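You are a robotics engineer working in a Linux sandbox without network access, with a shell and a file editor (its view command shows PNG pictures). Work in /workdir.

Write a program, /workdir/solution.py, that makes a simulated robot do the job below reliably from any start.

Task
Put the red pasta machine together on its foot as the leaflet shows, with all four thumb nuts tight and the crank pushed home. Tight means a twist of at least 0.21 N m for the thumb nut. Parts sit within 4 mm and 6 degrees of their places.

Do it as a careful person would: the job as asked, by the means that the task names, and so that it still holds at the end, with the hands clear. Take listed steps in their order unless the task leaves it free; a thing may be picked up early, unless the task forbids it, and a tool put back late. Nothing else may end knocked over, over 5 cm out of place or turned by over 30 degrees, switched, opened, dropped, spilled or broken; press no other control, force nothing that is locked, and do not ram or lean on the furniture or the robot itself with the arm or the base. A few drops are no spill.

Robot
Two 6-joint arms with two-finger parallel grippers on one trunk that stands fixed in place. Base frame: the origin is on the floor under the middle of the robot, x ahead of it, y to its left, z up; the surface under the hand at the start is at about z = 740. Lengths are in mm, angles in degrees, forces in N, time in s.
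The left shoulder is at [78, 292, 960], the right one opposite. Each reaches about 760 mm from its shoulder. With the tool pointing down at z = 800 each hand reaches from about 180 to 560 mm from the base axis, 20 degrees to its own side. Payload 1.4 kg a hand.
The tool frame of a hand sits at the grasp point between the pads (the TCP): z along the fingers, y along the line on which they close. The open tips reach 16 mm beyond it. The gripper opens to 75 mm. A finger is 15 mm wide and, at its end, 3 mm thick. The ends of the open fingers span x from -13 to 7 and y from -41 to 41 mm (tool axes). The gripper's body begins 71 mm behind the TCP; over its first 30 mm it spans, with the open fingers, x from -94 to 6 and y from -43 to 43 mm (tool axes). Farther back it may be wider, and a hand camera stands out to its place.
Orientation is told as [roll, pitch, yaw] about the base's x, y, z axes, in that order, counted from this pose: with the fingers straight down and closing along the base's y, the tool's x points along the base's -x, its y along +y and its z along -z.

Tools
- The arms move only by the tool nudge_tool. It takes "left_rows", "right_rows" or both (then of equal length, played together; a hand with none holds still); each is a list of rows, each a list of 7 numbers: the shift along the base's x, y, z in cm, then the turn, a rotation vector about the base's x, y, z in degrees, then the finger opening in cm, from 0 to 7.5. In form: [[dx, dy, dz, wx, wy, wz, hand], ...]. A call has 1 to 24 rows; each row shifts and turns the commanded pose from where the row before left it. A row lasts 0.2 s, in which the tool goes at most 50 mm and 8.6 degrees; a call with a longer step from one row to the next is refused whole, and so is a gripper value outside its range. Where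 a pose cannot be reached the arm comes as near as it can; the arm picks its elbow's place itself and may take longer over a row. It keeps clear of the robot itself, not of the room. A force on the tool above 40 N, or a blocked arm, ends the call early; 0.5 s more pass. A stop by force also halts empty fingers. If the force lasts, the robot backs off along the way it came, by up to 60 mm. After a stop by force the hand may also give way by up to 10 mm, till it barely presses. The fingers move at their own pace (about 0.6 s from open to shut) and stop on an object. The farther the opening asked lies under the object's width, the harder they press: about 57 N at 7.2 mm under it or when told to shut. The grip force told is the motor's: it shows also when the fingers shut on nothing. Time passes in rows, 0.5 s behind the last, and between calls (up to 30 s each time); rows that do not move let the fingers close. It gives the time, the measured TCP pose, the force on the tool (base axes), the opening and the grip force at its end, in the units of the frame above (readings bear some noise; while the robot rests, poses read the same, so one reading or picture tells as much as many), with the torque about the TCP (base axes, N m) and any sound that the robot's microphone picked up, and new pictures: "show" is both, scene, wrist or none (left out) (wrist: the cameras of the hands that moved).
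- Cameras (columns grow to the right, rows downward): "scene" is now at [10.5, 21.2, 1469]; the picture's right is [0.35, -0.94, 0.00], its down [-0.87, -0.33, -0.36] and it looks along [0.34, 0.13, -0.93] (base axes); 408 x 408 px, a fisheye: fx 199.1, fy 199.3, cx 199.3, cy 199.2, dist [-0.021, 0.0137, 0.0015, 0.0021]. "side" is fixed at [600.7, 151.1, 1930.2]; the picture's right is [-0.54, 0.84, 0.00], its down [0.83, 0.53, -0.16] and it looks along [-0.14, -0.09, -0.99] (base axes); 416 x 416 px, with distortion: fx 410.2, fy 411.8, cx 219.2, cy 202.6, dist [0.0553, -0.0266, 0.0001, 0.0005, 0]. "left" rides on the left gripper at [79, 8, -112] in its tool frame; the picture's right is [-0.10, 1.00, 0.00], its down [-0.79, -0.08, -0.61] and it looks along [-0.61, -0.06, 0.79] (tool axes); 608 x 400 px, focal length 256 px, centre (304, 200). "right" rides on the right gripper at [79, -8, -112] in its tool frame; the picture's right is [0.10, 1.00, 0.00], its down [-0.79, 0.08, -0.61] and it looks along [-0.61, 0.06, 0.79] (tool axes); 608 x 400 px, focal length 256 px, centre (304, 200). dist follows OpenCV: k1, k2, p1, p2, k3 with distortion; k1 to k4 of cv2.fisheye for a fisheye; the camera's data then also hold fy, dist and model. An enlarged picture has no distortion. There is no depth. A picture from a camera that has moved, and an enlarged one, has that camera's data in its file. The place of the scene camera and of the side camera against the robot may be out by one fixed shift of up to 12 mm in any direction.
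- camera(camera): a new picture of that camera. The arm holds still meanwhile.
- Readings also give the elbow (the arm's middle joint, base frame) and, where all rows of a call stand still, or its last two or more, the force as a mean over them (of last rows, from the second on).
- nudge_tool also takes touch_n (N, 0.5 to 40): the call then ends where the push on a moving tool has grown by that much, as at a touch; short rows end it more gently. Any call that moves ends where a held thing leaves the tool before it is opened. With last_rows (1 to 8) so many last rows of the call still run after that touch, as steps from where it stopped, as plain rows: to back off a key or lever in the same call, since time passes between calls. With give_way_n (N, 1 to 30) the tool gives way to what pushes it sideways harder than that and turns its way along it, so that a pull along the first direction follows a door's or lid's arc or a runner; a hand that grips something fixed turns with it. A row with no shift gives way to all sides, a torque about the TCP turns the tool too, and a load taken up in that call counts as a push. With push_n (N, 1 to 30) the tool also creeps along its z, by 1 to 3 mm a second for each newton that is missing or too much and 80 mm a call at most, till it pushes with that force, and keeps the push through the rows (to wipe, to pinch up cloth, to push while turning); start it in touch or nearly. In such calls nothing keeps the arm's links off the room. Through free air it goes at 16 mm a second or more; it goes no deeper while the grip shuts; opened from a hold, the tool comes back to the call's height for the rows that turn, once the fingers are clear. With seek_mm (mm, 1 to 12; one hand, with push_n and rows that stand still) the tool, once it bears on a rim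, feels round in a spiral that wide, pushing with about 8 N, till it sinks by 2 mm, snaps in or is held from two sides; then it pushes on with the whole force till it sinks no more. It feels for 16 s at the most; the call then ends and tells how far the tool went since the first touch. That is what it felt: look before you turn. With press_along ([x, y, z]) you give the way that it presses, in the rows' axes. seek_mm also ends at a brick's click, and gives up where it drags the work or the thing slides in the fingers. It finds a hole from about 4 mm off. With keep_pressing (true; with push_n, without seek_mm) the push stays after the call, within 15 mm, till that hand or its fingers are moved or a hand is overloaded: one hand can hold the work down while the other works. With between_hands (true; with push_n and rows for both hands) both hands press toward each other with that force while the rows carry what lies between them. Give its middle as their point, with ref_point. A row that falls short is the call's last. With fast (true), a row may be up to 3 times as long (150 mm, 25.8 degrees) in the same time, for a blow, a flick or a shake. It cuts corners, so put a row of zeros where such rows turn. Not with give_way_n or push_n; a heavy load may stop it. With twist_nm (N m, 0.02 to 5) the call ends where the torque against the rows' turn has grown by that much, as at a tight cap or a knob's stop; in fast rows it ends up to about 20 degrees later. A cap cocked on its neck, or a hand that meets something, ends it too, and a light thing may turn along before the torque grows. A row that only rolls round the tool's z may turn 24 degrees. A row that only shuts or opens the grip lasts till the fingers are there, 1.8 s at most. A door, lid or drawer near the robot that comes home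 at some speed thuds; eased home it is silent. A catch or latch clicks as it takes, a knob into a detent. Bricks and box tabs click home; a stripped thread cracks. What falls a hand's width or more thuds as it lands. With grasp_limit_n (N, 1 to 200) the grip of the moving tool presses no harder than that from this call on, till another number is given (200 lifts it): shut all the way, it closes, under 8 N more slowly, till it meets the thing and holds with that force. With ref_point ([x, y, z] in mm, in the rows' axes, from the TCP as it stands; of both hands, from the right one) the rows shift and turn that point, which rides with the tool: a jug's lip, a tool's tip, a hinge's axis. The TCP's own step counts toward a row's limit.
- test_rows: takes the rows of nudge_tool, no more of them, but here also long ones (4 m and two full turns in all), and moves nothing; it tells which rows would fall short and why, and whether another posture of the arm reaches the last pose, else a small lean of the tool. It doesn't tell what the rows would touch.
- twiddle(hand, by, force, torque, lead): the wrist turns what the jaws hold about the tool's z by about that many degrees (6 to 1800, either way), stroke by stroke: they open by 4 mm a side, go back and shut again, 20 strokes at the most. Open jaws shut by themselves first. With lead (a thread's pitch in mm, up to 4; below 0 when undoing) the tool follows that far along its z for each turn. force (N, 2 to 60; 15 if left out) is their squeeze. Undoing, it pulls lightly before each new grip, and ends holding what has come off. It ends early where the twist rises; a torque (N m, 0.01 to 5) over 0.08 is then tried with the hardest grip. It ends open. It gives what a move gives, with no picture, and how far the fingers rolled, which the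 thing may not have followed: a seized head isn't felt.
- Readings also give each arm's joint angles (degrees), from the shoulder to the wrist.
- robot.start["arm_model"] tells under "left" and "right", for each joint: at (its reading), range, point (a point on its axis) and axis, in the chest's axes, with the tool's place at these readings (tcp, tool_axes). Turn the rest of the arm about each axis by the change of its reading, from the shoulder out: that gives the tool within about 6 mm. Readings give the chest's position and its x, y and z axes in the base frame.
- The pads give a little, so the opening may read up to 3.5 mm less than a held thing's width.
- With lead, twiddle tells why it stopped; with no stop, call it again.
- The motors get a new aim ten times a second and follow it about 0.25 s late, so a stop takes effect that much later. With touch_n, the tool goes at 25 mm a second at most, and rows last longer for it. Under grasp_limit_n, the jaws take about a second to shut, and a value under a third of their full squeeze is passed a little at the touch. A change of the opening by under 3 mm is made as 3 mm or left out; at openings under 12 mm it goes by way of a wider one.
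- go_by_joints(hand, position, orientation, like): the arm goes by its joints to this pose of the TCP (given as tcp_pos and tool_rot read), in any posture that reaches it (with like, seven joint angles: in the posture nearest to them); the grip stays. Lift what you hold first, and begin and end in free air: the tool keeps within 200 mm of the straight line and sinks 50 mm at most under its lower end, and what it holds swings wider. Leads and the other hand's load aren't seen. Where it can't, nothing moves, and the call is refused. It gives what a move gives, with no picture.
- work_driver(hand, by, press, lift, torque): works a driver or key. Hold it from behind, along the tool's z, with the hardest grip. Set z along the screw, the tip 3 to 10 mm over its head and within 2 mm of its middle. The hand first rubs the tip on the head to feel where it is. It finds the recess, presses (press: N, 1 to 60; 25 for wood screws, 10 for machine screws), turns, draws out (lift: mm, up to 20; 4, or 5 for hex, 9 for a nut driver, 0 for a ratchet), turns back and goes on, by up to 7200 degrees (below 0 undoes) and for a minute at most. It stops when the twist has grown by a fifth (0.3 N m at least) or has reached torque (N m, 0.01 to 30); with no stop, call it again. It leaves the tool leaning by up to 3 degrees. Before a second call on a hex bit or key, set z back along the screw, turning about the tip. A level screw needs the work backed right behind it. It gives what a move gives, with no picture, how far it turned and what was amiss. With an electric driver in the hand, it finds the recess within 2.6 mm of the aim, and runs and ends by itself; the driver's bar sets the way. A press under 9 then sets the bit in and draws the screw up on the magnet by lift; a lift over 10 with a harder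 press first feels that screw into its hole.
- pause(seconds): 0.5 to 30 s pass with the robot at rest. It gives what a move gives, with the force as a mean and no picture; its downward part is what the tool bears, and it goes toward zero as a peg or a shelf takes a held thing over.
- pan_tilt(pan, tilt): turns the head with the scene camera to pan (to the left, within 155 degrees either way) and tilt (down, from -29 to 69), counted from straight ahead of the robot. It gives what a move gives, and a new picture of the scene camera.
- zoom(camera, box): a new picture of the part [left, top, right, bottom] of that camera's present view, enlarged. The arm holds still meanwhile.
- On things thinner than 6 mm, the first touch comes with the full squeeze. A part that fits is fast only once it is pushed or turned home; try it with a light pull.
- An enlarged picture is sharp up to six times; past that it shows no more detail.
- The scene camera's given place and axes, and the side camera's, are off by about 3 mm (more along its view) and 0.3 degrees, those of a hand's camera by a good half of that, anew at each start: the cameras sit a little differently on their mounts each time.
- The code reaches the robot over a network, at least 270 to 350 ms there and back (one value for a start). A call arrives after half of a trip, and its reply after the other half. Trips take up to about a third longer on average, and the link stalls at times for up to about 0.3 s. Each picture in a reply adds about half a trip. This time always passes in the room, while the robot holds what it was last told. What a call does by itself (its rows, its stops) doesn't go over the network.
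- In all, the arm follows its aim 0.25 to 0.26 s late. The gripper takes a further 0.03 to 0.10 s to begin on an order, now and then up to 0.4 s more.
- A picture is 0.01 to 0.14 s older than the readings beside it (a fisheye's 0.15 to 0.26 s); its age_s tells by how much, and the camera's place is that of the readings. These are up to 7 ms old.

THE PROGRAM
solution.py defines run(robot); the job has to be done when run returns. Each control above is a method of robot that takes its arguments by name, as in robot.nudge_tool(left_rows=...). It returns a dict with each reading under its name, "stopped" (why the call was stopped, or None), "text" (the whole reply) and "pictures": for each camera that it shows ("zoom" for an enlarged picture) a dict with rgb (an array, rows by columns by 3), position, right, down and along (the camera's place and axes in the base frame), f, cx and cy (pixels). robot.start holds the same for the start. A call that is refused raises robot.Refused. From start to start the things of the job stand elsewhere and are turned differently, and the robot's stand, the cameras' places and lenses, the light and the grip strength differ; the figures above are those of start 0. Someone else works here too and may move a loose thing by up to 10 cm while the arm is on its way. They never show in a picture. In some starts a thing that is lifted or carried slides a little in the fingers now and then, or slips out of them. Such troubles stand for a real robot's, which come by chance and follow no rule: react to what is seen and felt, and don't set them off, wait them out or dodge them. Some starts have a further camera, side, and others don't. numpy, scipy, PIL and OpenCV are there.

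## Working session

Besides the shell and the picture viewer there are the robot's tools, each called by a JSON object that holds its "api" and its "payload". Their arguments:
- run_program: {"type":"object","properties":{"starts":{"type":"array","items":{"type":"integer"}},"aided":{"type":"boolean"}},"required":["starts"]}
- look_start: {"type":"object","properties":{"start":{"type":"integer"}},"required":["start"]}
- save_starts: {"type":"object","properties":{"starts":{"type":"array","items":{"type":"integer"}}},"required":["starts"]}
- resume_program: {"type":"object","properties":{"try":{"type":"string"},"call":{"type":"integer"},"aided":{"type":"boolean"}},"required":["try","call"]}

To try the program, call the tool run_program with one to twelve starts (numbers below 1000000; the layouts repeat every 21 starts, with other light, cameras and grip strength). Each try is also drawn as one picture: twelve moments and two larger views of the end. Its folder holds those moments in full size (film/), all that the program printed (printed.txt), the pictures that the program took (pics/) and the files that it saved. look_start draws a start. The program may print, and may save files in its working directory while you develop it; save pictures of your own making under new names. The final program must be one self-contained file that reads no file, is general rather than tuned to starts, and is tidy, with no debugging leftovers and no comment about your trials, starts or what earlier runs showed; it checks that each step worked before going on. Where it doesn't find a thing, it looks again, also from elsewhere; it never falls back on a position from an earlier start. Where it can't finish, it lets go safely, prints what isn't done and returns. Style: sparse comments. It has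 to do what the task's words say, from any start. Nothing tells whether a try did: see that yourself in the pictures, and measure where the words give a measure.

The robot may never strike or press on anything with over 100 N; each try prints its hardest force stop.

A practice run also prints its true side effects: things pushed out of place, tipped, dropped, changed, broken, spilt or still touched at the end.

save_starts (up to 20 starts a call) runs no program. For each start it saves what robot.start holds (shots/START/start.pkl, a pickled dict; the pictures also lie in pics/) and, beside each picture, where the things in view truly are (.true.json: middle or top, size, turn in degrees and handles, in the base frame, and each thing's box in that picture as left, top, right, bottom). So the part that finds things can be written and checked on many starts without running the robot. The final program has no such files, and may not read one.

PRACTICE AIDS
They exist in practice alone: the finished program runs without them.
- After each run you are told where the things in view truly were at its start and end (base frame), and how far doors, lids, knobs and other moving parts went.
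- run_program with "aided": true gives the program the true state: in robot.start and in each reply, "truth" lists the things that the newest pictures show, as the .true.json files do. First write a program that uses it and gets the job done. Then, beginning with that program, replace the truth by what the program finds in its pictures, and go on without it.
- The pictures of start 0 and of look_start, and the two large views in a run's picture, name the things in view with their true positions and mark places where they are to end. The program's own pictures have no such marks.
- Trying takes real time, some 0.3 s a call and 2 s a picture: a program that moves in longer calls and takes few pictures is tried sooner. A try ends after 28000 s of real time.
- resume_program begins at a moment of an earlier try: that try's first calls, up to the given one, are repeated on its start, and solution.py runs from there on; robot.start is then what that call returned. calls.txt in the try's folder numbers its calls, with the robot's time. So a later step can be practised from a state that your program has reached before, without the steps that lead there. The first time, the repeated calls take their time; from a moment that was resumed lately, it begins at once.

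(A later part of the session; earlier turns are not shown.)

```bash
cd /workdir && cat src/d_arm.py
```

```text
# ---------------------------------------------------------------- kinematics

SIDES = {'left': 1, 'right': -1}
DOWN = np.diag([-1.0, 1.0, -1.0])
TOOL = pose(DOWN, (-44, 0, -166.3))
JOINT_LOW = np.array([-148.0, -88, 22, -87, 3, -118])
JOINT_HIGH = np.array([173.0, 118, 174, 87, 177, 118])
ROW_UNITS = np.array([10.0, 10, 10, 1, 1, 1])
STIFFNESS = np.radians([80.0, 80, 80, 10, 10, 10])
LINK_WEIGHTS = [(1, (0, 0, 132), 13.7), (2, (122, 0, 55), 9.8), (3, (0, 0, -40), 4.4), (4, (0, 0, 0), 3.9),
                (6, (-30, 0, -110), 6.9)]


def hinge(axis, degrees, at):
    a = np.radians(degrees)
    i, j = (axis + 1) % 3, (axis + 2) % 3
    m = np.tile(pose(EYE, at), np.shape(a) + (1, 1))
    m[..., i, i] = m[..., j, j] = np.cos(a)
    m[..., j, i], m[..., i, j] = np.sin(a), -np.sin(a)
    return m


def chain(side, q):
    """The frames of the six links and of the tool, for one posture or an array of them."""
    q = np.moveaxis(np.asarray(q, float), -1, 0)
    steps = [hinge(2, -side * q[0], (60, 300 * side, 960)), hinge(1, q[1], (20, 0, 0)), hinge(1, q[2] - 90, (0, 0, 264)),
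             hinge(1, q[3] - 90, (245, 0, 60)), hinge(0, side * (q[4] - 90), (0, 0, -74)),
             hinge(2, side * q[5], (0, 0, 0)), TOOL]
    return list(itertools.accumulate(steps, np.matmul))


def solve(side, tool):
    """Joint angles for one tool pose or an array of them; nan out of reach."""
    flange = tool @ inv(TOOL)
    x, y, z = np.moveaxis(flange[..., :3, 3] - (60, 300 * side, 960), -1, 0)
    heading = np.degrees(np.arctan2(y, x))
    m = hinge(2, -heading, (0, 0, 0)) @ flange
    pitch = np.arctan2(m[..., 0, 2], m[..., 2, 2])
    roll, yaw = np.arcsin(np.clip(-m[..., 1, 2], -1, 1)), np.arctan2(m[..., 1, 0], m[..., 1, 1])
    out, up = np.hypot(x, y) - 20 + 74 * np.sin(pitch), z + 74 * np.cos(pitch)
    upper, fore = 264, np.hypot(245, 60)
    with np.errstate(invalid='ignore'):
        bend = np.arccos((out ** 2 + up ** 2 - upper ** 2 - fore ** 2) / (2 * upper * fore))
    shoulder = np.arctan2(out, up) - np.arctan2(fore * np.sin(bend), upper + fore * np.cos(bend))
    elbow = bend + np.arctan2(60, 245)
    return np.stack([-side * heading, *np.degrees([shoulder, elbow, pitch + np.pi - shoulder - elbow]),
                     90 + side * np.degrees(roll), side * np.degrees(yaw)], -1)


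def jacobian(side, q, point):
    """The twist of a point that rides with the tool, per degree of each joint."""
    links = chain(side, q)
    axes = np.array([m[:3, k] * s for m, k, s in zip(links, (2, 1, 1, 1, 0, 2), (-side, 1, 1, 1, side, side))])
    return np.c_[np.radians(np.cross(axes, point - np.array([m[:3, 3] for m in links[:6]]))), axes].T


def refined(side, q, sigma, tool):
    """Joint angles from a guess that is good to sigma, and a reading of the tool's pose."""
    scale = 1 / np.repeat((0.08, 0.04), 3)
    slope, miss = jacobian(side, q, tool[:3, 3]) * scale[:, None], offset(tool, chain(side, q)[6]) * scale
    return q + np.linalg.solve(slope.T @ slope + np.eye(6) / sigma ** 2, slope.T @ miss)


def torques(side, q, point, wrench):
    return np.degrees(jacobian(side, q, point)[:3].T @ wrench[:3]) / 1000 + jacobian(side, q, point)[3:].T @ wrench[3:]


def slack(q):
    """How many degrees the nearest joint has left; negative out of reach."""
    return np.nan_to_num(np.minimum(q - JOINT_LOW, JOINT_HIGH - q).min(-1), nan=-99)


def picture_place(picture):
    u, _, v = np.linalg.svd(np.array([picture['right'], picture['down'], picture['along']], float).T)
    return pose(u @ v, picture['position'])


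# ---------------------------------------------------------------- an arm

class Trouble(Exception):
    """A step did not work out."""


class Slipped(Trouble):
    """A part has left the hand."""


class Arm:
    """Moves one arm against its friction and keeps track of how far its readings are from the truth."""

    # The error holds: joint offsets, shift of the base, twist of the camera, passing joint errors (play and flex).
    ERROR_SIGMAS = np.r_[1.5, 2.5, 2.5, 2.5, 1.5, 1.5, 8, 8, 5, 2, 2, 2, 0.25, 0.25, 0.25, [0.15] * 6]
    LEAST_STEP = np.array([0.06, 0.15, 0.35, 0.1, 0.06, 0.08])
    STEP_NOISE = np.array([0.08, 0.2, 0.45, 0.14, 0.08, 0.1])

    def __init__(self, robot, name):
        self.robot, self.name, self.side = robot, name, SIDES[name]
        self.error, self.error_cov = np.zeros(21), np.diag(self.ERROR_SIGMAS ** 2)
        self.command = self.read_tool(robot.start)
        self.lens = View(robot.start['pictures'][name], picture_place(robot.start['pictures'][name]))
        self.mount = inv(self.command) @ self.lens.place
        self.q = solve(self.side, self.command)
        self.width = self.opening = min(75.0, robot.start[name + '_gripper_width'])
        self.bias, self.extra_band = np.array([0, -0.2, -0.15, -0.1, 0, 0]), np.zeros(6)
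        self.pulse_leads = {way: np.zeros(6) for way in BOTH}
        self.held = self.in_hand = None
        self.weight, self.force, self.heard, self.calls = 0.0, np.zeros(3), '', 0
        self.parked = self.adrift = False

    def read_tool(self, reply):
        turn = Rotation.from_euler('xyz', reply[self.name + '_tool_rot'], degrees=True).as_matrix()
        return pose(turn @ DOWN, reply[self.name + '_tcp_pos'])

    def links(self, q=None, error=None):
        q, error = self.q if q is None else q, self.error if error is None else error
        shift = pose(EYE, error[6:9])
        return [shift @ m for m in chain(self.side, q + error[:6] + error[15:])]

    def tool(self, q=None):
        return self.links(q)[6]

    def camera(self, q=None, error=None):
        error = self.error if error is None else error
        return self.links(q, error)[6] @ nudged(self.mount, error[9:15])

    def joints(self, tool):
        return solve(self.side, pose(EYE, -self.error[6:9]) @ tool) - self.error[:6] - self.error[15:]

    def jacobian(self, point, q=None):
        q = self.q if q is None else q
        return jacobian(self.side, q + self.error[:6], point - self.error[6:9])

    def note_joints(self, q):
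        moved = np.abs(q - self.q)
        fade = np.r_[np.ones(15), np.exp(-moved.max() / 25) * np.ones(6)]
        noise = np.r_[np.zeros(15), 0.15 ** 2 * (1 - fade[15:] ** 2) + 0.1 ** 2 * np.minimum(moved / 0.5, 1) + 0.02 ** 2]
        self.error = self.error * fade
        self.error_cov = self.error_cov * np.outer(fade, fade) + np.diag(noise)
        self.q = q
        self.carry()

    def carry(self):
        if self.held:
            self.held.place = self.tool() @ self.in_hand

    def sensitivity(self, place_of, point):
        """How each part of the error moves a point that rides with place_of(error)."""
        now = place_of(self.error)
        return lever(point - now[:3, 3]) @ np.array([offset(place_of(self.error + 0.01 * e), now) / 0.01 for e in np.eye(21)]).T

    def doubt(self, point):
        """The covariance of the camera's place, told at a point."""
        slope = self.sensitivity(lambda error: self.camera(error=error), point)
        return slope @ self.error_cov @ slope.T

    def learn(self, place_of, seen, point, information, floor=(0.3, 0.1)):
        """Takes in that place_of(error) was measured as seen; information holds for a twist about point."""
        information = np.linalg.solve(np.eye(6) + information * np.repeat(floor, 3) ** 2, information)
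        prior = self.error
        for _ in range(3):
            slope, motion = self.sensitivity(place_of, point), seen @ inv(place_of(self.error))
            gain = self.error_cov @ slope.T @ np.linalg.solve(information @ slope @ self.error_cov @ slope.T + np.eye(6), information)
            self.error = prior + gain @ (twist_at(motion, point) + slope @ (self.error - prior))
        self.error_cov = self.error_cov - gain @ slope @ self.error_cov
        self.error_cov = (self.error_cov + self.error_cov.T) / 2
        self.carry()

    def band(self, q):
        """How far a joint's aim has to lead before it moves."""
        links = chain(self.side, q)
        load = sum(w * norm((apply(links[k], at) - links[1][:3, 3])[:2]) for k, at, w in LINK_WEIGHTS) / 1000
        return np.array([0.45, 0.17 * (load + 0.3 * self.weight), 1.0, 1.3, 1.02, 0.97]) + self.extra_band

    def rest_aim(self, q, wrench=None, point=(0, 0, 0)):
        """The aim that holds the arm and its load at q, exerting a wrench (N, N m) at a point of the tool."""
        tool = chain(self.side, q)[6]
        lead = 0 if wrench is None else torques(self.side, q, apply(tool, point), wrench)
        if self.held:
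            middle = apply(tool @ self.in_hand, self.held.shape.middle)
            lead = lead + torques(self.side, q, middle, np.r_[self.weight * UP, 0, 0, 0])
        return q + self.bias + lead / STIFFNESS

    def send(self, aims, openings=None, **options):
        """Plays joint aims, one a row, cut into rows that the robot takes; with twist_nm, tells why they were stopped."""
        rows, ends, last, pace = [], [], self.command, 3 if options.get('fast') else 1
        for i, aim in enumerate(aims):
            self.opening = float(np.clip(self.opening if openings is None else openings[i], 0, 75))
            goal = chain(self.side, np.clip(aim, JOINT_LOW, JOINT_HIGH))[6]
            step = offset(goal, last)
            for left in range(int(max(norm(step[:3]) / 49, norm(step[3:]) / 8.4) / pace) + 1, 0, -1):
                row = (offset(goal, last) / left / ROW_UNITS).round(2) * (i == 0 or np.any(aim != aims[i - 1]))
                last = nudged(last, row * ROW_UNITS)
                rows.append([*map(float, row), round(self.opening / 10, 2)])
                ends.append(last)
        self.calls += 1
        self.parked, self.heard = False, ''
        for i in range(0, len(rows), 24):
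            reply = self.robot.nudge_tool(**{self.name + '_rows': rows[i:i + 24]}, **options)
            self.take(reply, ends[i:i + 24][-1])
            self.heard += reply['text']
            if reply['stopped'] and 'twist_nm' in options:
                return reply['stopped']
            if reply['stopped']:
                raise (Slipped if 'left the tool' in reply['stopped'] else Trouble)(reply['stopped'])
            if 'out of reach' in reply['text']:
                self.command = self.read_tool(reply)
                self.reset_command()
                raise Trouble('out of reach')

    def take(self, reply, command):
        tool = self.read_tool(reply)
        self.command, self.adrift = (tool, True) if reply['stopped'] else (command, self.adrift)
        self.width, self.force = reply[self.name + '_gripper_width'], np.array(reply[self.name + '_contact_force'])
        self.torque = np.array(reply[self.name + '_wrist_torque'])  # DEBUG
        self.note_joints(refined(self.side, np.delete(reply[self.name + '_joint angles'], 2), 0.04, tool))

    def reset_command(self):
        """Rows are relative, so their errors add up and a stop leaves the command unknown: an absolute move sets it anew."""
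        q = np.clip(self.rest_aim(self.q), JOINT_LOW + 1, JOINT_HIGH - 1)
        tool, self.calls = chain(self.side, q)[6], 0
        angles = Rotation.from_matrix(tool[:3, :3] @ DOWN).as_euler('xyz', degrees=True)
        q0 = self.q  # DEBUG
        try:
            self.take(self.robot.go_by_joints(hand=self.name, position=tool[:3, 3].tolist(), orientation=angles.tolist(),
                                              like=np.insert(q, 2, 0).tolist()), tool)
            self.adrift = False
            log('   reset moved', self.q - q0)  # DEBUG
        except self.robot.Refused:
            pass

    def leads(self, path, least):
        """For each waypoint, the way that each joint is being driven: -1, 0 or 1."""
        reached, way, ways = self.q.copy(), np.zeros(6), []
        for i, q in enumerate(path):
            ahead = path[min(i + 2, len(path) - 1)] - reached
            turning = (np.abs(ahead) > least) & (np.sign(ahead) == np.sign(q - reached))
            way = np.where(turning, np.sign(ahead), way)
            reached = np.where((q - reached) * way > 0, q, reached)
            ways.append(way)
        return np.array(ways)

    def follow(self, path, opening=None, free=True):
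        """Runs through joint waypoints, one a row. In free air it learns from where the joints come to rest."""
        start, ways = self.q, self.leads(path, self.LEAST_STEP)
        aims = [self.rest_aim(q) + way * self.band(q) for q, way in zip(path, ways)]
        aims += aims[-1:] * 2 + [self.rest_aim(path[-1])]
        self.send(aims, None if opening is None else [opening] * len(aims))
        if free:
            short = np.clip(path[-1] - self.q, -1.2, 1.2)
            driven = (ways[-1] != 0) & ((np.abs(self.q - start) > 0.25) | (short * ways[-1] > 0.3))
            self.bias = np.clip(self.bias + 0.25 * short * driven, -1.2, 1.2)
            self.extra_band = np.clip(self.extra_band + 0.1 * short * ways[-1] * driven, -0.5, 1.2)

    def stride(self, legs, lead=0.0, **options):
        """Runs briskly through legs of joint waypoints, each of which begins by setting the fingers."""
        path, openings = [self.q], [self.opening]
        for waypoints, opening in legs:
            path += [path[-1], *waypoints, waypoints[-1]]
            openings += [opening] * (len(waypoints) + 2)
        aims = [self.rest_aim(q) + way * self.band(q) for q, way in zip(path, self.leads(path, self.LEAST_STEP))]
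        aims = aims[:-2] + [aims[-1] + lead] * 2 + [self.rest_aim(path[-1])]
        return self.send(aims, openings + openings[-1:], fast=True, **options)

    def pressing(self, path, wrenches, point):
        """The aims for joint waypoints in contact. Small moves are left to the shoulder and to the wrenches."""
        shoulder = np.arange(6) == 1
        ways = self.leads(path, np.where(shoulder, 0.15, 0.8))
        ways *= shoulder | (np.abs(np.diff([self.q, *path], axis=0)) > 0.03)
        return [self.rest_aim(q, w, point) + way * self.band(q) for q, w, way in zip(path, wrenches, ways)]

    def press(self, path, wrenches, point):
        aims = self.pressing(path, wrenches, point)
        self.send(aims + aims[-1:] + [self.rest_aim(path[-1])])

    def pulse(self, step, free=True):
        """Steps some joints a little, while their friction holds the others."""
        start, way = self.q, np.sign(step)
        rest = self.rest_aim(start + step)
        self.send([rest + way * self.band(start) + sum((way == w) * self.pulse_leads[w] for w in BOTH)] * 3 + [rest])
        short = np.clip(start + step - self.q, -1, 1) + 0.15 * way * (np.abs(self.q - start) < 0.05)
        log('     pulse', step, 'got', self.q - start)  # DEBUG
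        for w in BOTH if free else ():
            self.pulse_leads[w] = np.clip(self.pulse_leads[w] + 0.75 * short * (way == w), -1.5, 1.5)

    def sinking(self, depth, point):
        """The step of the shoulder alone that lowers a point of the tool."""
        return (np.arange(6) == 1) * -depth / self.jacobian(apply(self.tool(), point))[2, 1]

    def dip(self, depth, point, push):
        """Makes such a step with the wrist braced by a push."""
        step = self.sinking(depth, point)
        braced = self.rest_aim(self.q + step, np.r_[-push * UP, 0, 0, 0], point)
        lead = np.sign(step) * self.band(self.q) + (step != 0) * self.pulse_leads[1]
        self.send([braced + lead] * 3 + [self.rest_aim(self.q + step)])

    def correction(self, goal, point, weights, later=()):
        """The joint steps that best take the tool to a goal at a point, and the weighted miss without them.

        The joints named in later make their step afterwards, till the tool is there."""
        miss, slope = weights @ twist_at(goal @ inv(self.tool()), point), weights @ self.jacobian(point)
        noise, options = norm(slope, axis=0) * self.STEP_NOISE, []
        noise[list(later)] = 0
        for used in itertools.product(*[(True,) if j in later else (False, True) for j in range(6)]):
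            used = np.array(used)
            part = slope * used
            step = np.linalg.solve(part.T @ part + np.diag(0.05 * noise ** 2 + 1e-6), part.T @ miss)
            options.append((np.hypot(norm(miss - part @ step), norm(noise[used] * np.hypot(1, step[used] / 2))), step * used))
        return min(options, key=lambda o: o[0])[1], options[0][0]

    def trim(self, goal, point, weights, pulses=3):
        for _ in range(pulses):
            step, miss = self.correction(goal, point, weights)
            if miss < 1 or not step.any():
                break
            self.pulse(step)

    def sweep(self, a, b, stride=40.0):
        """Joint waypoints from a to b, at most a stride apart at the tool."""
        tools = chain(self.side, np.linspace(a, b, 9))[6]
        steps = np.array([offset(m, n) for m, n in zip(tools[1:], tools)])
        count = int(8 * max(norm(steps[:, :3], axis=1).max(), 5.5 * norm(steps[:, 3:], axis=1).max()) / stride) + 1
        return list(np.linspace(a, b, count + 1)[1:])

    def line(self, goal, stride=15.0):
        """Joint waypoints along the straight line to a tool pose."""
        start = self.tool()
        step = offset(goal, start)
        count = int(max(norm(step[:3]), 4 * norm(step[3:])) / stride) + 1
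        path = self.joints(np.array([nudged(start, step * (i + 1) / count) for i in range(count)]))
        if slack(path[-1]) < -1:
            raise Trouble('out of reach')
        return list(path if np.isfinite(path).all() else np.linspace(self.q, path[-1], count + 1)[1:])

    def grip(self, opening, force=200):
        self.send([self.rest_aim(self.q)] * 2, [opening] * 2, grasp_limit_n=force)

    def gripper(self, tool=None, width=None):
        tool, width = self.tool() if tool is None else tool, self.width if width is None else width
        return [(FINGERS[s], tool @ pose(EYE, (0, s * width / 2, 0))) for s in BOTH] + [(RAIL, tool)]
```

```bash
cd /workdir && cat src/i_hands.py
```

```text
# ---------------------------------------------------------------- handling

WEIGHTS = {'dial frame': 3.0, 'crank frame': 3.0, 'chute': 1.0, 'scraper': 0.1, 'bearing': 0.2, 'roller': 1.2,
           'yoke': 0.5, 'nut': 0.1, 'hopper': 0.5, 'crank': 0.5}
# The hand's camera sees these along their length, so the head's has to help.
END_ON = ('scraper', 'roller')
NUT_OPENING, NUT_ADVANCE, NUT_GRIPS, TWIST, PUSH, DRAG_FORCE = 46.0, 0.85, (12, 40), 0.3, 32.0, 4.5


class Hands:
    """Fetches parts, carries them and sets them down or in."""

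    def __init__(self, arms, bench, eyes, planner):
        self.arms, self.bench, self.eyes, self.planner = arms, bench, eyes, planner
        self.gauged = set()

    def travel(self, arm, goal, opening=None):
        if slack(goal) < 0:
            raise Trouble('out of reach')
        for other in self.arms:
            if other is not arm and not other.parked:
                arm.parked = True
                self.travel(other, PARK)
        if arm.adrift or arm.calls > 12 and not arm.held:
            arm.reset_command()
        opening = arm.opening if opening is None else opening
        path = [arm.q]
        for corner in self.planner.route(arm, goal, opening):
            path += arm.sweep(path[-1], corner, 30 if arm.held else 42)
            path[-1:] = [(path[-2] + 3 * corner) / 4, corner]
        arm.follow(path[1:], opening)
        arm.parked = goal is PARK or goal is ALOFT
        arm.pulse_leads = {way: lead / 2 for way, lead in arm.pulse_leads.items()}
        log('  travel', arm.name, len(path), 'rows; miss', arm.q - goal, arm.tool()[:3, 3] - arm.tool(goal)[:3, 3], 'bias', arm.bias)  # DEBUG

    def gauge(self, arm):
        """Learns an arm's errors from pictures of its fingers and of the foot."""
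        if arm in self.gauged:
            return
        s, middle = arm.side, self.bench.foot.place[:3, 3]
        for k, (at, lean, yaw) in enumerate((((-115, 120, 192), 10, 10), ((-85, 90, 182), 25, -70), ((-65, 60, 192), 30, 60))):
            tool = pose(rz(-35 * s) @ ry(-lean) @ rz(yaw * s) @ DOWN, middle + np.array(at) * (1, s, 1))
            self.travel(arm, arm.joints(tool), 75)
            if k == 0:
                self.eyes.gauge_fingers(arm, self.eyes.look(arm, apply(arm.tool(), [(0, -42, 16), (0, 42, 16), (0, 0, -30)]), 8))
            self.eyes.anchor(arm, self.eyes.look(arm))
        self.gauged.add(arm)

    def pick(self, thing, move):
        """Pinches a part as planned and lifts it."""
        arm, opening = move.arm, np.clip(move.span + 2 * move.gap, 12, 75)
        self.gauge(arm)
        tool = thing.place @ move.tool
        self.travel(arm, arm.joints(shifted(tool, HOVER * way_out(tool))), opening)
        kind, was = thing.kind, thing.place
        if not self.eyes.spot(arm, thing, 5):
            raise Lost(thing)
        if thing.kind != kind or norm(offset(thing.place, was)[3:]) > 25:
            raise Trouble(f'the {kind} is not as it seemed')
        tool = thing.place @ move.tool
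        arm.follow(arm.line(shifted(tool, 14 * way_out(tool)), 10))
        self.eyes.spot(arm, thing, 2)
        tool = thing.place @ move.tool
        grazing = (apply(tool, LOWEST)[:, 2] - self.bench.floor(apply(tool, LOWEST))).min() < 3
        for height, tolerance in ((14, (4, 0.4 * move.gap, 5, 3, 4, 3)), (2 * grazing, (1.8, 0.4 * move.gap, 1.5, 3, 4, 3))):
            goal = shifted(tool, height * way_out(tool))
            if height < 14:
                arm.follow(arm.line(goal, 8), free=not grazing)
            arm.trim(goal, apply(goal, PINCH), np.kron(np.eye(2), goal[:3, :3].T) / np.c_[list(tolerance)], 2)
            log('   at', height, 'miss in tool', np.kron(np.eye(2), goal[:3, :3].T) @ offset(arm.tool(), goal))  # DEBUG
        if grazing:
            arm.press(arm.line(shifted(tool, -1.5 * UP))[-1:] * 2, [np.zeros(6)] * 2, PINCH)
            log('   grazed at', offset(arm.tool(), tool))  # DEBUG
        arm.grip(0)
        log('   width', arm.width, 'of', move.width)  # DEBUG
        if not max(move.width - 5, 1) < arm.width < move.span + 3:
            thing.failures.append((arm, move.tool))
            self.let_go(arm, opening)
            raise Lost(thing) if len(thing.failures) > 3 - 2 * thing.unproven else Trouble(f'missed the {thing.kind}')
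        grip = inv(thing.place) @ arm.tool()
        slid = move.tool[:3, 1] @ (apply(move.tool, PINCH) - apply(grip, PINCH)) * move.tool[:3, 1]
        share = np.clip((arm.width - move.width) / (move.span - move.width + 1e-6), 0, 1)
        across = unit(share * move.tool[:3, 1] + (1 - share) * move.grip[:3, 1])
        squared = angle(grip[:3, 1], across) * unit(np.cross(grip[:3, 1], across))
        arm.held, arm.in_hand = thing, inv(nudged(grip, np.r_[slid, squared], apply(grip, PINCH)))
        arm.weight, thing.unproven = WEIGHTS[thing.kind], False
        arm.follow(arm.line(shifted(arm.tool(), HOVER * way_out(arm.tool())), 12))
        view = self.eyes.look(arm, apply(thing.place, thing.shape.corners), 12 + norm(squared) / 2)
        if not self.eyes.gauge_load(arm, view, 1.5 + norm(squared) / 25):
            raise Trouble(f'the {thing.kind} is not seen in the hand')

    def drag(self, thing, arm, tool, shift):
        """Slides a part over the table under the shut fingers."""
        touch = apply(inv(thing.place) @ tool, PINCH)
        self.gauge(arm)
        self.travel(arm, arm.joints(shifted(tool, 38 * UP)), 24)
        was, first = thing.place, tool
        for doubt in (5, 2):
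            if doubt == 2:
                arm.follow(arm.line(shifted(tool, 18 * UP), 8))
            if not self.eyes.spot(arm, thing, doubt) and doubt == 5:
                raise Lost(thing)
            moved = apply(thing.place, touch) - apply(first, PINCH)
            if norm(moved) > 25 or angle(thing.place[2, :3], was[2, :3]) > 20:
                raise Trouble(f'the {thing.kind} is not as it seemed')
            tool = shifted(first, thing.middle() - apply(was, thing.shape.middle) if thing.kind == 'nut' else moved)
        above = shifted(tool, 6 * UP)
        arm.follow(arm.line(above, 8), 0)
        arm.trim(above, apply(above, PINCH), np.diag([0.5, 0.5, 0.3, 0.1, 0.1, 0.1]), 2)
        log('   above', offset(arm.tool(), above), 'lean', lean(tool), arm.q)  # DEBUG
        shares = np.r_[np.zeros(5), np.linspace(0, 1, int(norm(shift) / 6) + 2)]
        path = arm.joints(np.array([shifted(tool, share * shift - 2 * UP) for share in shares]))
        if slack(path).min() < -1:
            raise Trouble('out of reach')
        ramp = np.minimum(np.arange(len(path)) / 4, 1)
        wrenches = DRAG_FORCE * (np.outer(ramp, np.r_[-UP, 0, 0, 0]) + np.outer(shares > 0, np.r_[0.4 * unit(shift), 0, 0, 0]))
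        arm.press(path, wrenches, (0, 0, 16))
        log('   dragged', offset(arm.tool(), tool), 'of', shift, arm.force)  # DEBUG
        thing.place, thing.upset = shifted(thing.place, (arm.tool()[:3, 3] - tool[:3, 3]) * (1, 1, 0)), True
        arm.follow(arm.line(shifted(arm.tool(), 15 * UP), 8), free=False)
        arm.follow(arm.line(shifted(arm.tool(), 15 * UP), 8), 40)
        if not self.eyes.spot(arm, thing, 8, False):
            self.bench.things.remove(thing)

    def let_go(self, arm, opening, height=HOVER):
        """Opens the hand and draws it back."""
        arm.held, arm.weight = None, 0.0
        arm.grip(opening)
        tool = arm.tool()
        paths = [arm.joints(np.array([shifted(tool, far * way) for far in np.linspace(0, height, 6)[1:]]))
                 for way in (way_out(tool), unit(way_out(tool) - tool[:3, 2]), -tool[:3, 2])]
        paths = [path for path in paths if slack(path).min() > min(2, slack(arm.q) - 0.5)]
        arm.follow(paths[0] if paths else arm.sweep(arm.q, arm.q - (0, height / 8, 0, 0, 0, 0), 10))

    def release_opening(self, arm):
        """How wide the fingers have room to open."""
        for gap in (9, 6, 4):
            width = np.clip(arm.width + 2 * gap + 2, 12, 75)
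            tips = finger_centres(arm.tool()[None], np.array([width]))
            if self.planner.clearance(tips, np.tile(FINGER_BALLS[:, 3], 2), [arm.held], 3, False)[0] > 1:
                break
        return width

    def holding(self, arm, place):
        return place @ inv(arm.in_hand)

    def set_down(self, arm, target):
        thing = arm.held
        self.travel(arm, arm.joints(self.holding(arm, shifted(target.place, target.entry * UP))))
        self.eyes.gauge_load(arm, self.eyes.look(arm, apply(thing.place, thing.shape.corners), 12))
        self.stir(arm, target, -5, 0.5, np.zeros(7))
        for _ in range(3):
            depth = self.depth(arm, target)
            if depth > -2.5:
                break
            self.stir(arm, target, depth - 7, 0.5, np.zeros(3))
        log('   set down at', offset(thing.place, target.place))  # DEBUG
        if self.depth(arm, target) > 15:
            raise Trouble(f'the {thing.kind} does not reach the table')
        self.let_go(arm, self.release_opening(arm))
        thing.place = self.bench.rested(thing.shape, levelled(thing), thing.middle())
        thing.moves += 1

    def put_back(self, arm):
        """Draws the part in the hand out of wherever it is, and sets it down on a free spot."""
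        thing = arm.held
        if self.planner.clearance(apply(thing.place, thing.shape.at)[None], 0, [thing], table=False)[0] < 4:
            top = self.bench.foot.place[2, 3] + STUD_TOP + 15 - apply(thing.place, thing.shape.corners)[:, 2].min()
            arm.follow(arm.line(shifted(arm.tool(), np.clip(top, 10, 125) * UP), 8), free=False)
        usual = [nearest_rest(thing), RESTS[thing.kind][0]]
        hanging = [ry(-lean) @ DOWN @ arm.in_hand[:3, :3] for lean in (0, 25)]
        for rests, count, leeway in ((usual, 140, 1), (usual, 2000, 3), (hanging, 2000, 3), (hanging, 2000, 12)):
            spot = self.planner.best_target(arm, self.planner.spots(thing, rests, count), leeway)
            if spot:
                thing.upset = rests is hanging
                return self.set_down(arm, spot)
        raise Trouble(f'there is no place to set the {thing.kind} down')

    def watch(self, arm, target, margin):
        """Sets the arm's error and the part's place in the hand right, by a picture of the part and its seat."""
        thing = arm.held
        gate = shifted(target.gate(), -4 * target.way)
        view = self.eyes.look(arm, np.vstack([apply(p, thing.shape.corners) for p in (thing.place, gate)]), margin)
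        head = self.eyes.anchor(arm, view) and thing.kind in END_ON and self.eyes.glance(thing.middle())
        if not self.eyes.gauge_load(arm, view, 1.0, head):
            raise Trouble(f'the {thing.kind} is not seen in the hand')

    def aim(self, arm, target, gate):
        """Lines the part up so that the shoulder alone can take it to the gate."""
        weights = np.diag(1 / np.array(GATES[arm.held.kind][1]))
        for look in range(3):
            self.watch(arm, target, 22)
            for pulses in range(3):
                step, miss = arm.correction(self.holding(arm, gate), gate[:3, 3], weights, later=[1])
                step[1] = 0 if 0.2 < step[1] < 1.3 else step[1] - 0.6
                log('    aim', offset(arm.held.place, gate), 'miss %.1f' % miss)  # DEBUG
                if miss < 1 + 0.2 * look and not step[1] or not step.any():
                    break
                arm.pulse(step)
            if pulses < 2:
                break
        if arm.held.kind in ROUND:
            target.adopt(arm.held.place, ROUND[arm.held.kind])

    def depth(self, arm, target):
        """How far the part still is from its target."""
        return (arm.held.place[:3, 3] - target.place[:3, 3]) @ target.way

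    def stir(self, arm, target, depth, push, sways, oval=(1, 1), plumb=False):
        """Presses the part toward a depth, while a sideways force of the given sizes goes round an oval."""
        now = self.depth(arm, target)
        line = shifted(arm.held.place, -now * target.way) if plumb else target.place
        places = [shifted(line, d * target.way) for d in np.linspace(now, depth, len(sways) + 1)[1:]]
        if sways[-1] > 1.5:
            places = places[-1:] * len(places)
        first = self.bench.foot.place[:3, 0]
        axes, phases = np.array([first, np.cross(target.way, first)]), np.arange(len(sways)) * np.pi / 4
        forces = np.c_[np.cos(phases), np.sin(phases)] * oval * np.c_[sways] @ axes - push * target.way
        self.force_through(arm, places, np.c_[forces, 0 * forces])

    def force_through(self, arm, places, wrenches):
        path = arm.joints(self.holding(arm, np.array(places)))
        if slack(path).min() < -1:
            raise Trouble('out of reach')
        arm.press(path, wrenches, arm.in_hand[:3, 3])

    def sink(self, arm, target):
        """Lowers the part to its target, feeling round wherever it sticks; tells whether it has got there."""
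        narrows, ovals = map(np.array, zip(*GATES[arm.held.kind][0].items()))
        narrows = narrows - norm(target.place[:3, 3] - target.seat[:3, 3])
        stuck = 0
        while stuck < 3:
            depth = self.depth(arm, target)
            if depth < 1.2 or stuck and depth < min(4, narrows[narrows > 0].min() - 2):
                return True
            if stuck:
                stop, oval = depth - 3.5, ovals[np.argmin(np.abs(narrows - depth))]
                self.stir(arm, target, stop, 1.8, np.linspace(0.4, 1.6, 22) + 0.8 * stuck, oval)
            else:
                stop = max(*(narrows[narrows < depth + 2] - 4), depth - 28, -2.5)
                plumb = depth > narrows.max() and target.way[2] > 0.9
                self.stir(arm, target, stop, 2.2, np.full(int((depth - stop) / 5) + 7, 1 - 0.5 * plumb), plumb=plumb)
            log('   sink', stuck, 'at', offset(arm.held.place, target.place), 'stop %.1f' % stop, arm.force)  # DEBUG
            stuck = 0 if self.depth(arm, target) < stop + 1.8 else stuck + 1
        return False

    def approaches(self, arm, target):
        """The lead-ins that the arm has reach and room for, best first."""
        gate, rated = target.gate(), []
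        for first, stages in lead_ins(arm.held.kind):
            tools = self.holding(arm, gate @ np.array([first] + [stage[0] for stage in stages]))
            q, cost = self.planner.strain(arm, tools, 10 * UP, 25, 1)
            if np.isfinite(cost).all():
                room = self.planner.arm_clearance(arm, q, [arm.width], [arm.held], 4).min()
                outward = gate[:3, :3] @ stages[0][1][:3] @ unit((gate[:3, 3] - self.bench.foot.place[:3, 3]) * X)
                rated.append((cost.max() - 2 * room - 3 * outward * (arm.held.kind == 'bearing'), first, stages))
        return [(first, stages) for _, first, stages in sorted(rated, key=lambda r: r[0])[:2]] or [(np.eye(4), [])]

    def lead_in(self, arm, gate, first, stages):
        down = np.r_[-1.5 * UP, 0, 0, 0]
        places, wrenches = [gate @ shifted(first, -z * UP) for z in (-1, 1, 2.5, 2.5)], [down] * 4
        for place, wrench, rows in stages:
            start, before, step = places[-1], wrenches[-1], offset(gate @ place, places[-1])
            wrench = down + np.kron(np.eye(2), gate[:3, :3]) @ wrench
            for share in np.linspace(0, 1, rows + 1)[1:]:
                places.append(nudged(start, share * step))
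                wrenches.append(before + share * (wrench - before))
        self.force_through(arm, places, wrenches)
        log('   led in to', offset(arm.held.place, gate))  # DEBUG

    def insert(self, arm, target):
        """Takes the part in the hand through its gate and down to its seat."""
        kind, ways = arm.held.kind, self.approaches(arm, target)
        self.travel(arm, arm.joints(self.holding(arm, shifted(target.gate() @ ways[0][0], 14 * target.way))))
        self.watch(arm, target, 200)
        if kind == 'nut':
            return self.start_nut(arm, target)
        along, swing = target.place[:3, 1], arm.jacobian(target.place[:3, 3])[:3, 1]
        aside = np.clip(12 * (swing @ along) / swing[2], -2, 2) * (kind == 'roller')
        for attempt in range(5):
            first, stages = ways[attempt // 2 % len(ways)]
            arm.follow(arm.line(self.holding(arm, shifted(target.gate() @ first, 5 * target.way + aside * along)), 6), free=not attempt)
            self.aim(arm, target, shifted(target.gate() @ first, aside * along))
            if stages:
                self.lead_in(arm, target.gate(), first, stages)
            if self.sink(arm, target) and kind == 'chute':
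                self.stir(arm, target, target.seat[2, 3] - target.place[2, 3] - 2, 1.8, np.linspace(0.8, 3, 20), (1, 0.3))
            self.watch(arm, target, 22)
            off = offset(arm.held.place, target.place)[:3]
            log('   ended at', offset(arm.held.place, target.place), 'aside', aside)  # DEBUG
            if self.depth(arm, target) < 2.5 and norm(np.cross(off, target.way)) < 4 and angle(arm.held.place[:3, 1], along) < 4:
                return
            aside = np.clip(aside - 0.6 * off @ along, -3, 3) * (kind in END_ON)
        raise Trouble(f'the {kind} does not go in')

    def peck(self, arm, target):
        """Lowers the nut onto its stud; tells whether the tip has entered."""
        goal, touches = 4.5, 0
        while touches < 2 and goal > -8 and self.depth(arm, target) > 8:
            arm.dip(self.depth(arm, target) - goal, arm.in_hand[:3, 3], 0.6)
            log('   dipped to', offset(arm.held.place, target.place), arm.force)  # DEBUG
            touching = self.depth(arm, target) < 11 or norm(arm.force) > 10
            goal, touches = goal - (2.5 if touching else 5), touches + touching
        self.watch(arm, target, 22)
        log('   nut at', offset(arm.held.place, target.place))  # DEBUG
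        return self.depth(arm, target) < 8.5 and norm(offset(arm.held.place, target.place)[:2]) < 4.5

    def start_nut(self, arm, target):
        """Sets the nut on its stud and gives it a first turn.

        The camera tells distance poorly, so each try goes to where the stud is likeliest to be after the misses."""
        arm.follow(arm.line(self.holding(arm, shifted(target.gate(), 10 * UP)), 6))
        target.place = self.eyes.gauge_stud(arm, target.place)
        sight = unit((target.place - arm.camera())[:3, 3] * (1, 1, 0))
        grid = np.mgrid[-4:3:0.25, -2:2:0.25].reshape(2, -1).T
        spots, odds = grid @ [sight, np.cross(UP, sight)], np.exp(-norm((grid + (0.6, 0.1)) / (1.5, 0.6), axis=1) ** 2 / 2)
        for _ in range(16):
            likeliest = max(spots, key=lambda spot: odds @ np.exp(-norm(spots - spot, axis=1) ** 2))
            self.aim(arm, target, shifted(target.gate(), likeliest))
            if self.peck(arm, target):
                break
            odds *= 1 - 0.8 * np.exp(-norm((spots - (arm.held.place - target.place)[:3, 3])[:, :2], axis=1) ** 2)
            for _ in range(4):
                if self.depth(arm, target) < 12:
                    arm.pulse(arm.sinking(self.depth(arm, target) - 15, arm.in_hand[:3, 3]))
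        else:
            raise Trouble('the nut does not go on')
        start = shifted(target.place, (self.depth(arm, target) - 2) * UP)
        places = np.array([start @ pose(rz(-a)) for a in range(8, 180, 8)])
        q, cost = self.planner.strain(arm, self.holding(arm, places), 20 * UP, 36, 6)
        free = np.isfinite(cost)
        free[free] = self.planner.arm_clearance(arm, q[free], [arm.width + 14], [arm.held], 6) > -1
        count = int(np.cumprod(free).sum())
        log('   first stroke', count * 8)  # DEBUG
        if count:
            self.force_through(arm, places[:count], [np.r_[-1.8 * UP, 0, 0, 0]] * count)

    def tighten(self, arm, path):
        """A slow stroke with the nut in a firm grip; tells after how many degrees the twist has stopped it."""
        start = arm.tool()
        aims = [arm.rest_aim(q) + way * arm.band(q) for q, way in zip(path, arm.leads(path, arm.LEAST_STEP))]
        stopped = arm.send(aims + aims[-1:], twist_nm=TWIST) or ''
        turned = norm(offset(arm.tool(), start)[3:])
        log('   tighten', stopped[:70], 'turned', offset(arm.tool(), start), arm.torque, arm.force)  # DEBUG
        arm.grip(NUT_OPENING, NUT_GRIPS[0])
        if stopped:
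            arm.reset_command()
        return turned if 'torque' in stopped else np.inf

    def screw_down(self, nut, seat):
        """Runs a nut down its stud with a light grip, then with a firm one till the twist has stopped it twice running."""
        nut.place = shifted(seat, (nut.place - seat)[2, 3] * UP)
        arm, tools = self.planner.stroke(nut)
        log('== screw', arm.name, 'lean', lean(tools[0]), 'range', 6 * (len(tools) - 1))  # DEBUG
        self.gauge(arm)
        self.travel(arm, arm.joints(shifted(tools[0], 24 * way_out(tools[0]))), NUT_OPENING)
        self.eyes.anchor(arm, self.eyes.look(arm), nut)
        arm.follow(arm.line(tools[0], 8))
        tools, turns, every = inv(nut.place) @ tools, (len(tools) - 1) / 60, 3 + (len(tools) > 28)
        lead, stops, seen = np.zeros(6), 0, True
        try:
            for count in range(int(18 / turns)):
                if count % 3 == 0 or stops or not seen:
                    seen = self.eyes.gauge_nut(arm, nut, seat)
                    goal = nut.place @ tools[0]
                    arm.trim(goal, apply(goal, PINCH), np.kron(np.eye(2), goal[:3, :3].T) / np.c_[[2, 3, 2, 4, 5, 20]], 2)
                height, path = (nut.place - seat)[2, 3], arm.joints(nut.place @ tools)
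                log('   height %.2f' % height)  # DEBUG
                legs = [(path[::-every][-2::-1], 0)]
                if height < 0.3 or stops or not seen:
                    arm.grip(0, NUT_GRIPS[1])
                    if abs(arm.width - 26.5) > 3.5:
                        nut.failures.append((arm, tools[0]))
                        raise Trouble('missed the nut') if seen or len(nut.failures) < 3 else Lost(nut)
                    turned = self.tighten(arm, path)
                    if stops and turned < 45 and height < 2.5:
                        return
                    stops, legs = turned < np.inf, []
                last = len(path) - 1 if legs else np.argmin(norm(path - arm.q, axis=1))
                arm.stride(legs + [(path[:max(last, 1):every][::-1], NUT_OPENING)], lead, grasp_limit_n=NUT_GRIPS[0])
                lead = np.clip(lead + 0.6 * (path[0] - arm.q), -2, 2)
                nut.place = shifted(nut.place, -min(NUT_ADVANCE * turns, height) * UP)
            raise Trouble('the nut does not get tight')
        finally:
            self.let_go(arm, NUT_OPENING, 30)

    def swing_down(self, arm, seat):
        """Lets the crank down along its arc, the handle turning in a light grip."""
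        start, tool = offset(inv(seat) @ arm.held.place, np.eye(4))[4], arm.tool()
        handles = np.array([apply(seat @ pose(ry(a)), HANDLE) for a in np.linspace(start, 0, 19)])
        q, cost = self.planner.strain(arm, raised(np.array([tool] * 19), handles - handles[0] + 1.5 * seat[:3, 1]), 20 * UP, 30, 2)
        free = np.isfinite(cost)
        free[free] = self.planner.arm_clearance(arm, q[free], [arm.width + 10], [arm.held], 6) > -1
        count = int(np.cumprod(free).sum())
        log('   swing down from', start, 'steps', count)  # DEBUG
        if count > 1:
            arm.grip(0, 3)
            arm.follow(q[1:count], free=False)

    def push_home(self, crank, seat):
        """Takes the crank by its hub, turns it to hang straight down and presses it in."""
        way, crank.place = seat[:3, 1], seat
        arm, grip = self.planner.pushing_grip(crank, seat)
        log('== push', arm.name, (seat @ grip)[:3, 2], arm.joints(seat @ grip))  # DEBUG
        self.gauge(arm)
        tool = shifted(seat @ grip, -8 * way)
        self.travel(arm, arm.joints(shifted(tool, 35 * way_out(tool))), 42)
        try:
            off = self.eyes.gauge_crank(arm, crank, seat)
            tool = seat @ pose(ry(off[4]), (0, min(off[1], 0), 0)) @ grip
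            for height in (14, 0):
                goal = shifted(tool, height * way_out(tool))
                arm.follow(arm.line(goal, 8))
                self.eyes.anchor(arm, self.eyes.look(arm, apply(seat, crank.shape.corners), 40))
                arm.trim(goal, apply(goal, PINCH), np.kron(np.eye(2), goal[:3, :3].T) / np.c_[[1.5, 3, 1.5, 3, 4, 3]], 2)
            arm.grip(0)
            log('   width', arm.width)  # DEBUG
            if abs(arm.width - 19) > 3:
                crank.failures.append((arm, grip))
                raise Trouble('missed the crank')
            goal = nudged(arm.tool(), np.r_[(0.5 - off[1]) * way, -off[4] * way], seat[:3, 3])
            for _ in range(2):
                arm.follow(arm.line(goal, 3), free=False)
            ramp = PUSH * np.r_[np.linspace(0, 1, 11), np.ones(5), np.linspace(1, 0, 8)]
            arm.press([arm.joints(goal)] * len(ramp), np.outer(ramp, np.r_[way, 0, 0, 0]), apply(inv(goal), seat[:3, 3]))
            log('   pushed', offset(arm.tool(), goal), arm.force)  # DEBUG
            self.crank_tests(arm, crank, seat)  # DEBUG
        finally:
            self.let_go(arm, 42, 35)
        off = self.eyes.gauge_crank(arm, crank, seat)
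        if off[1] < -3.8 or abs(off[4]) > 3.5:
            raise Trouble('the crank is not home')


class Lost(Trouble):
    """A part is not where it was."""

    def __init__(self, thing):
        super().__init__(f'the {thing.kind} is gone')
        self.thing = thing
```

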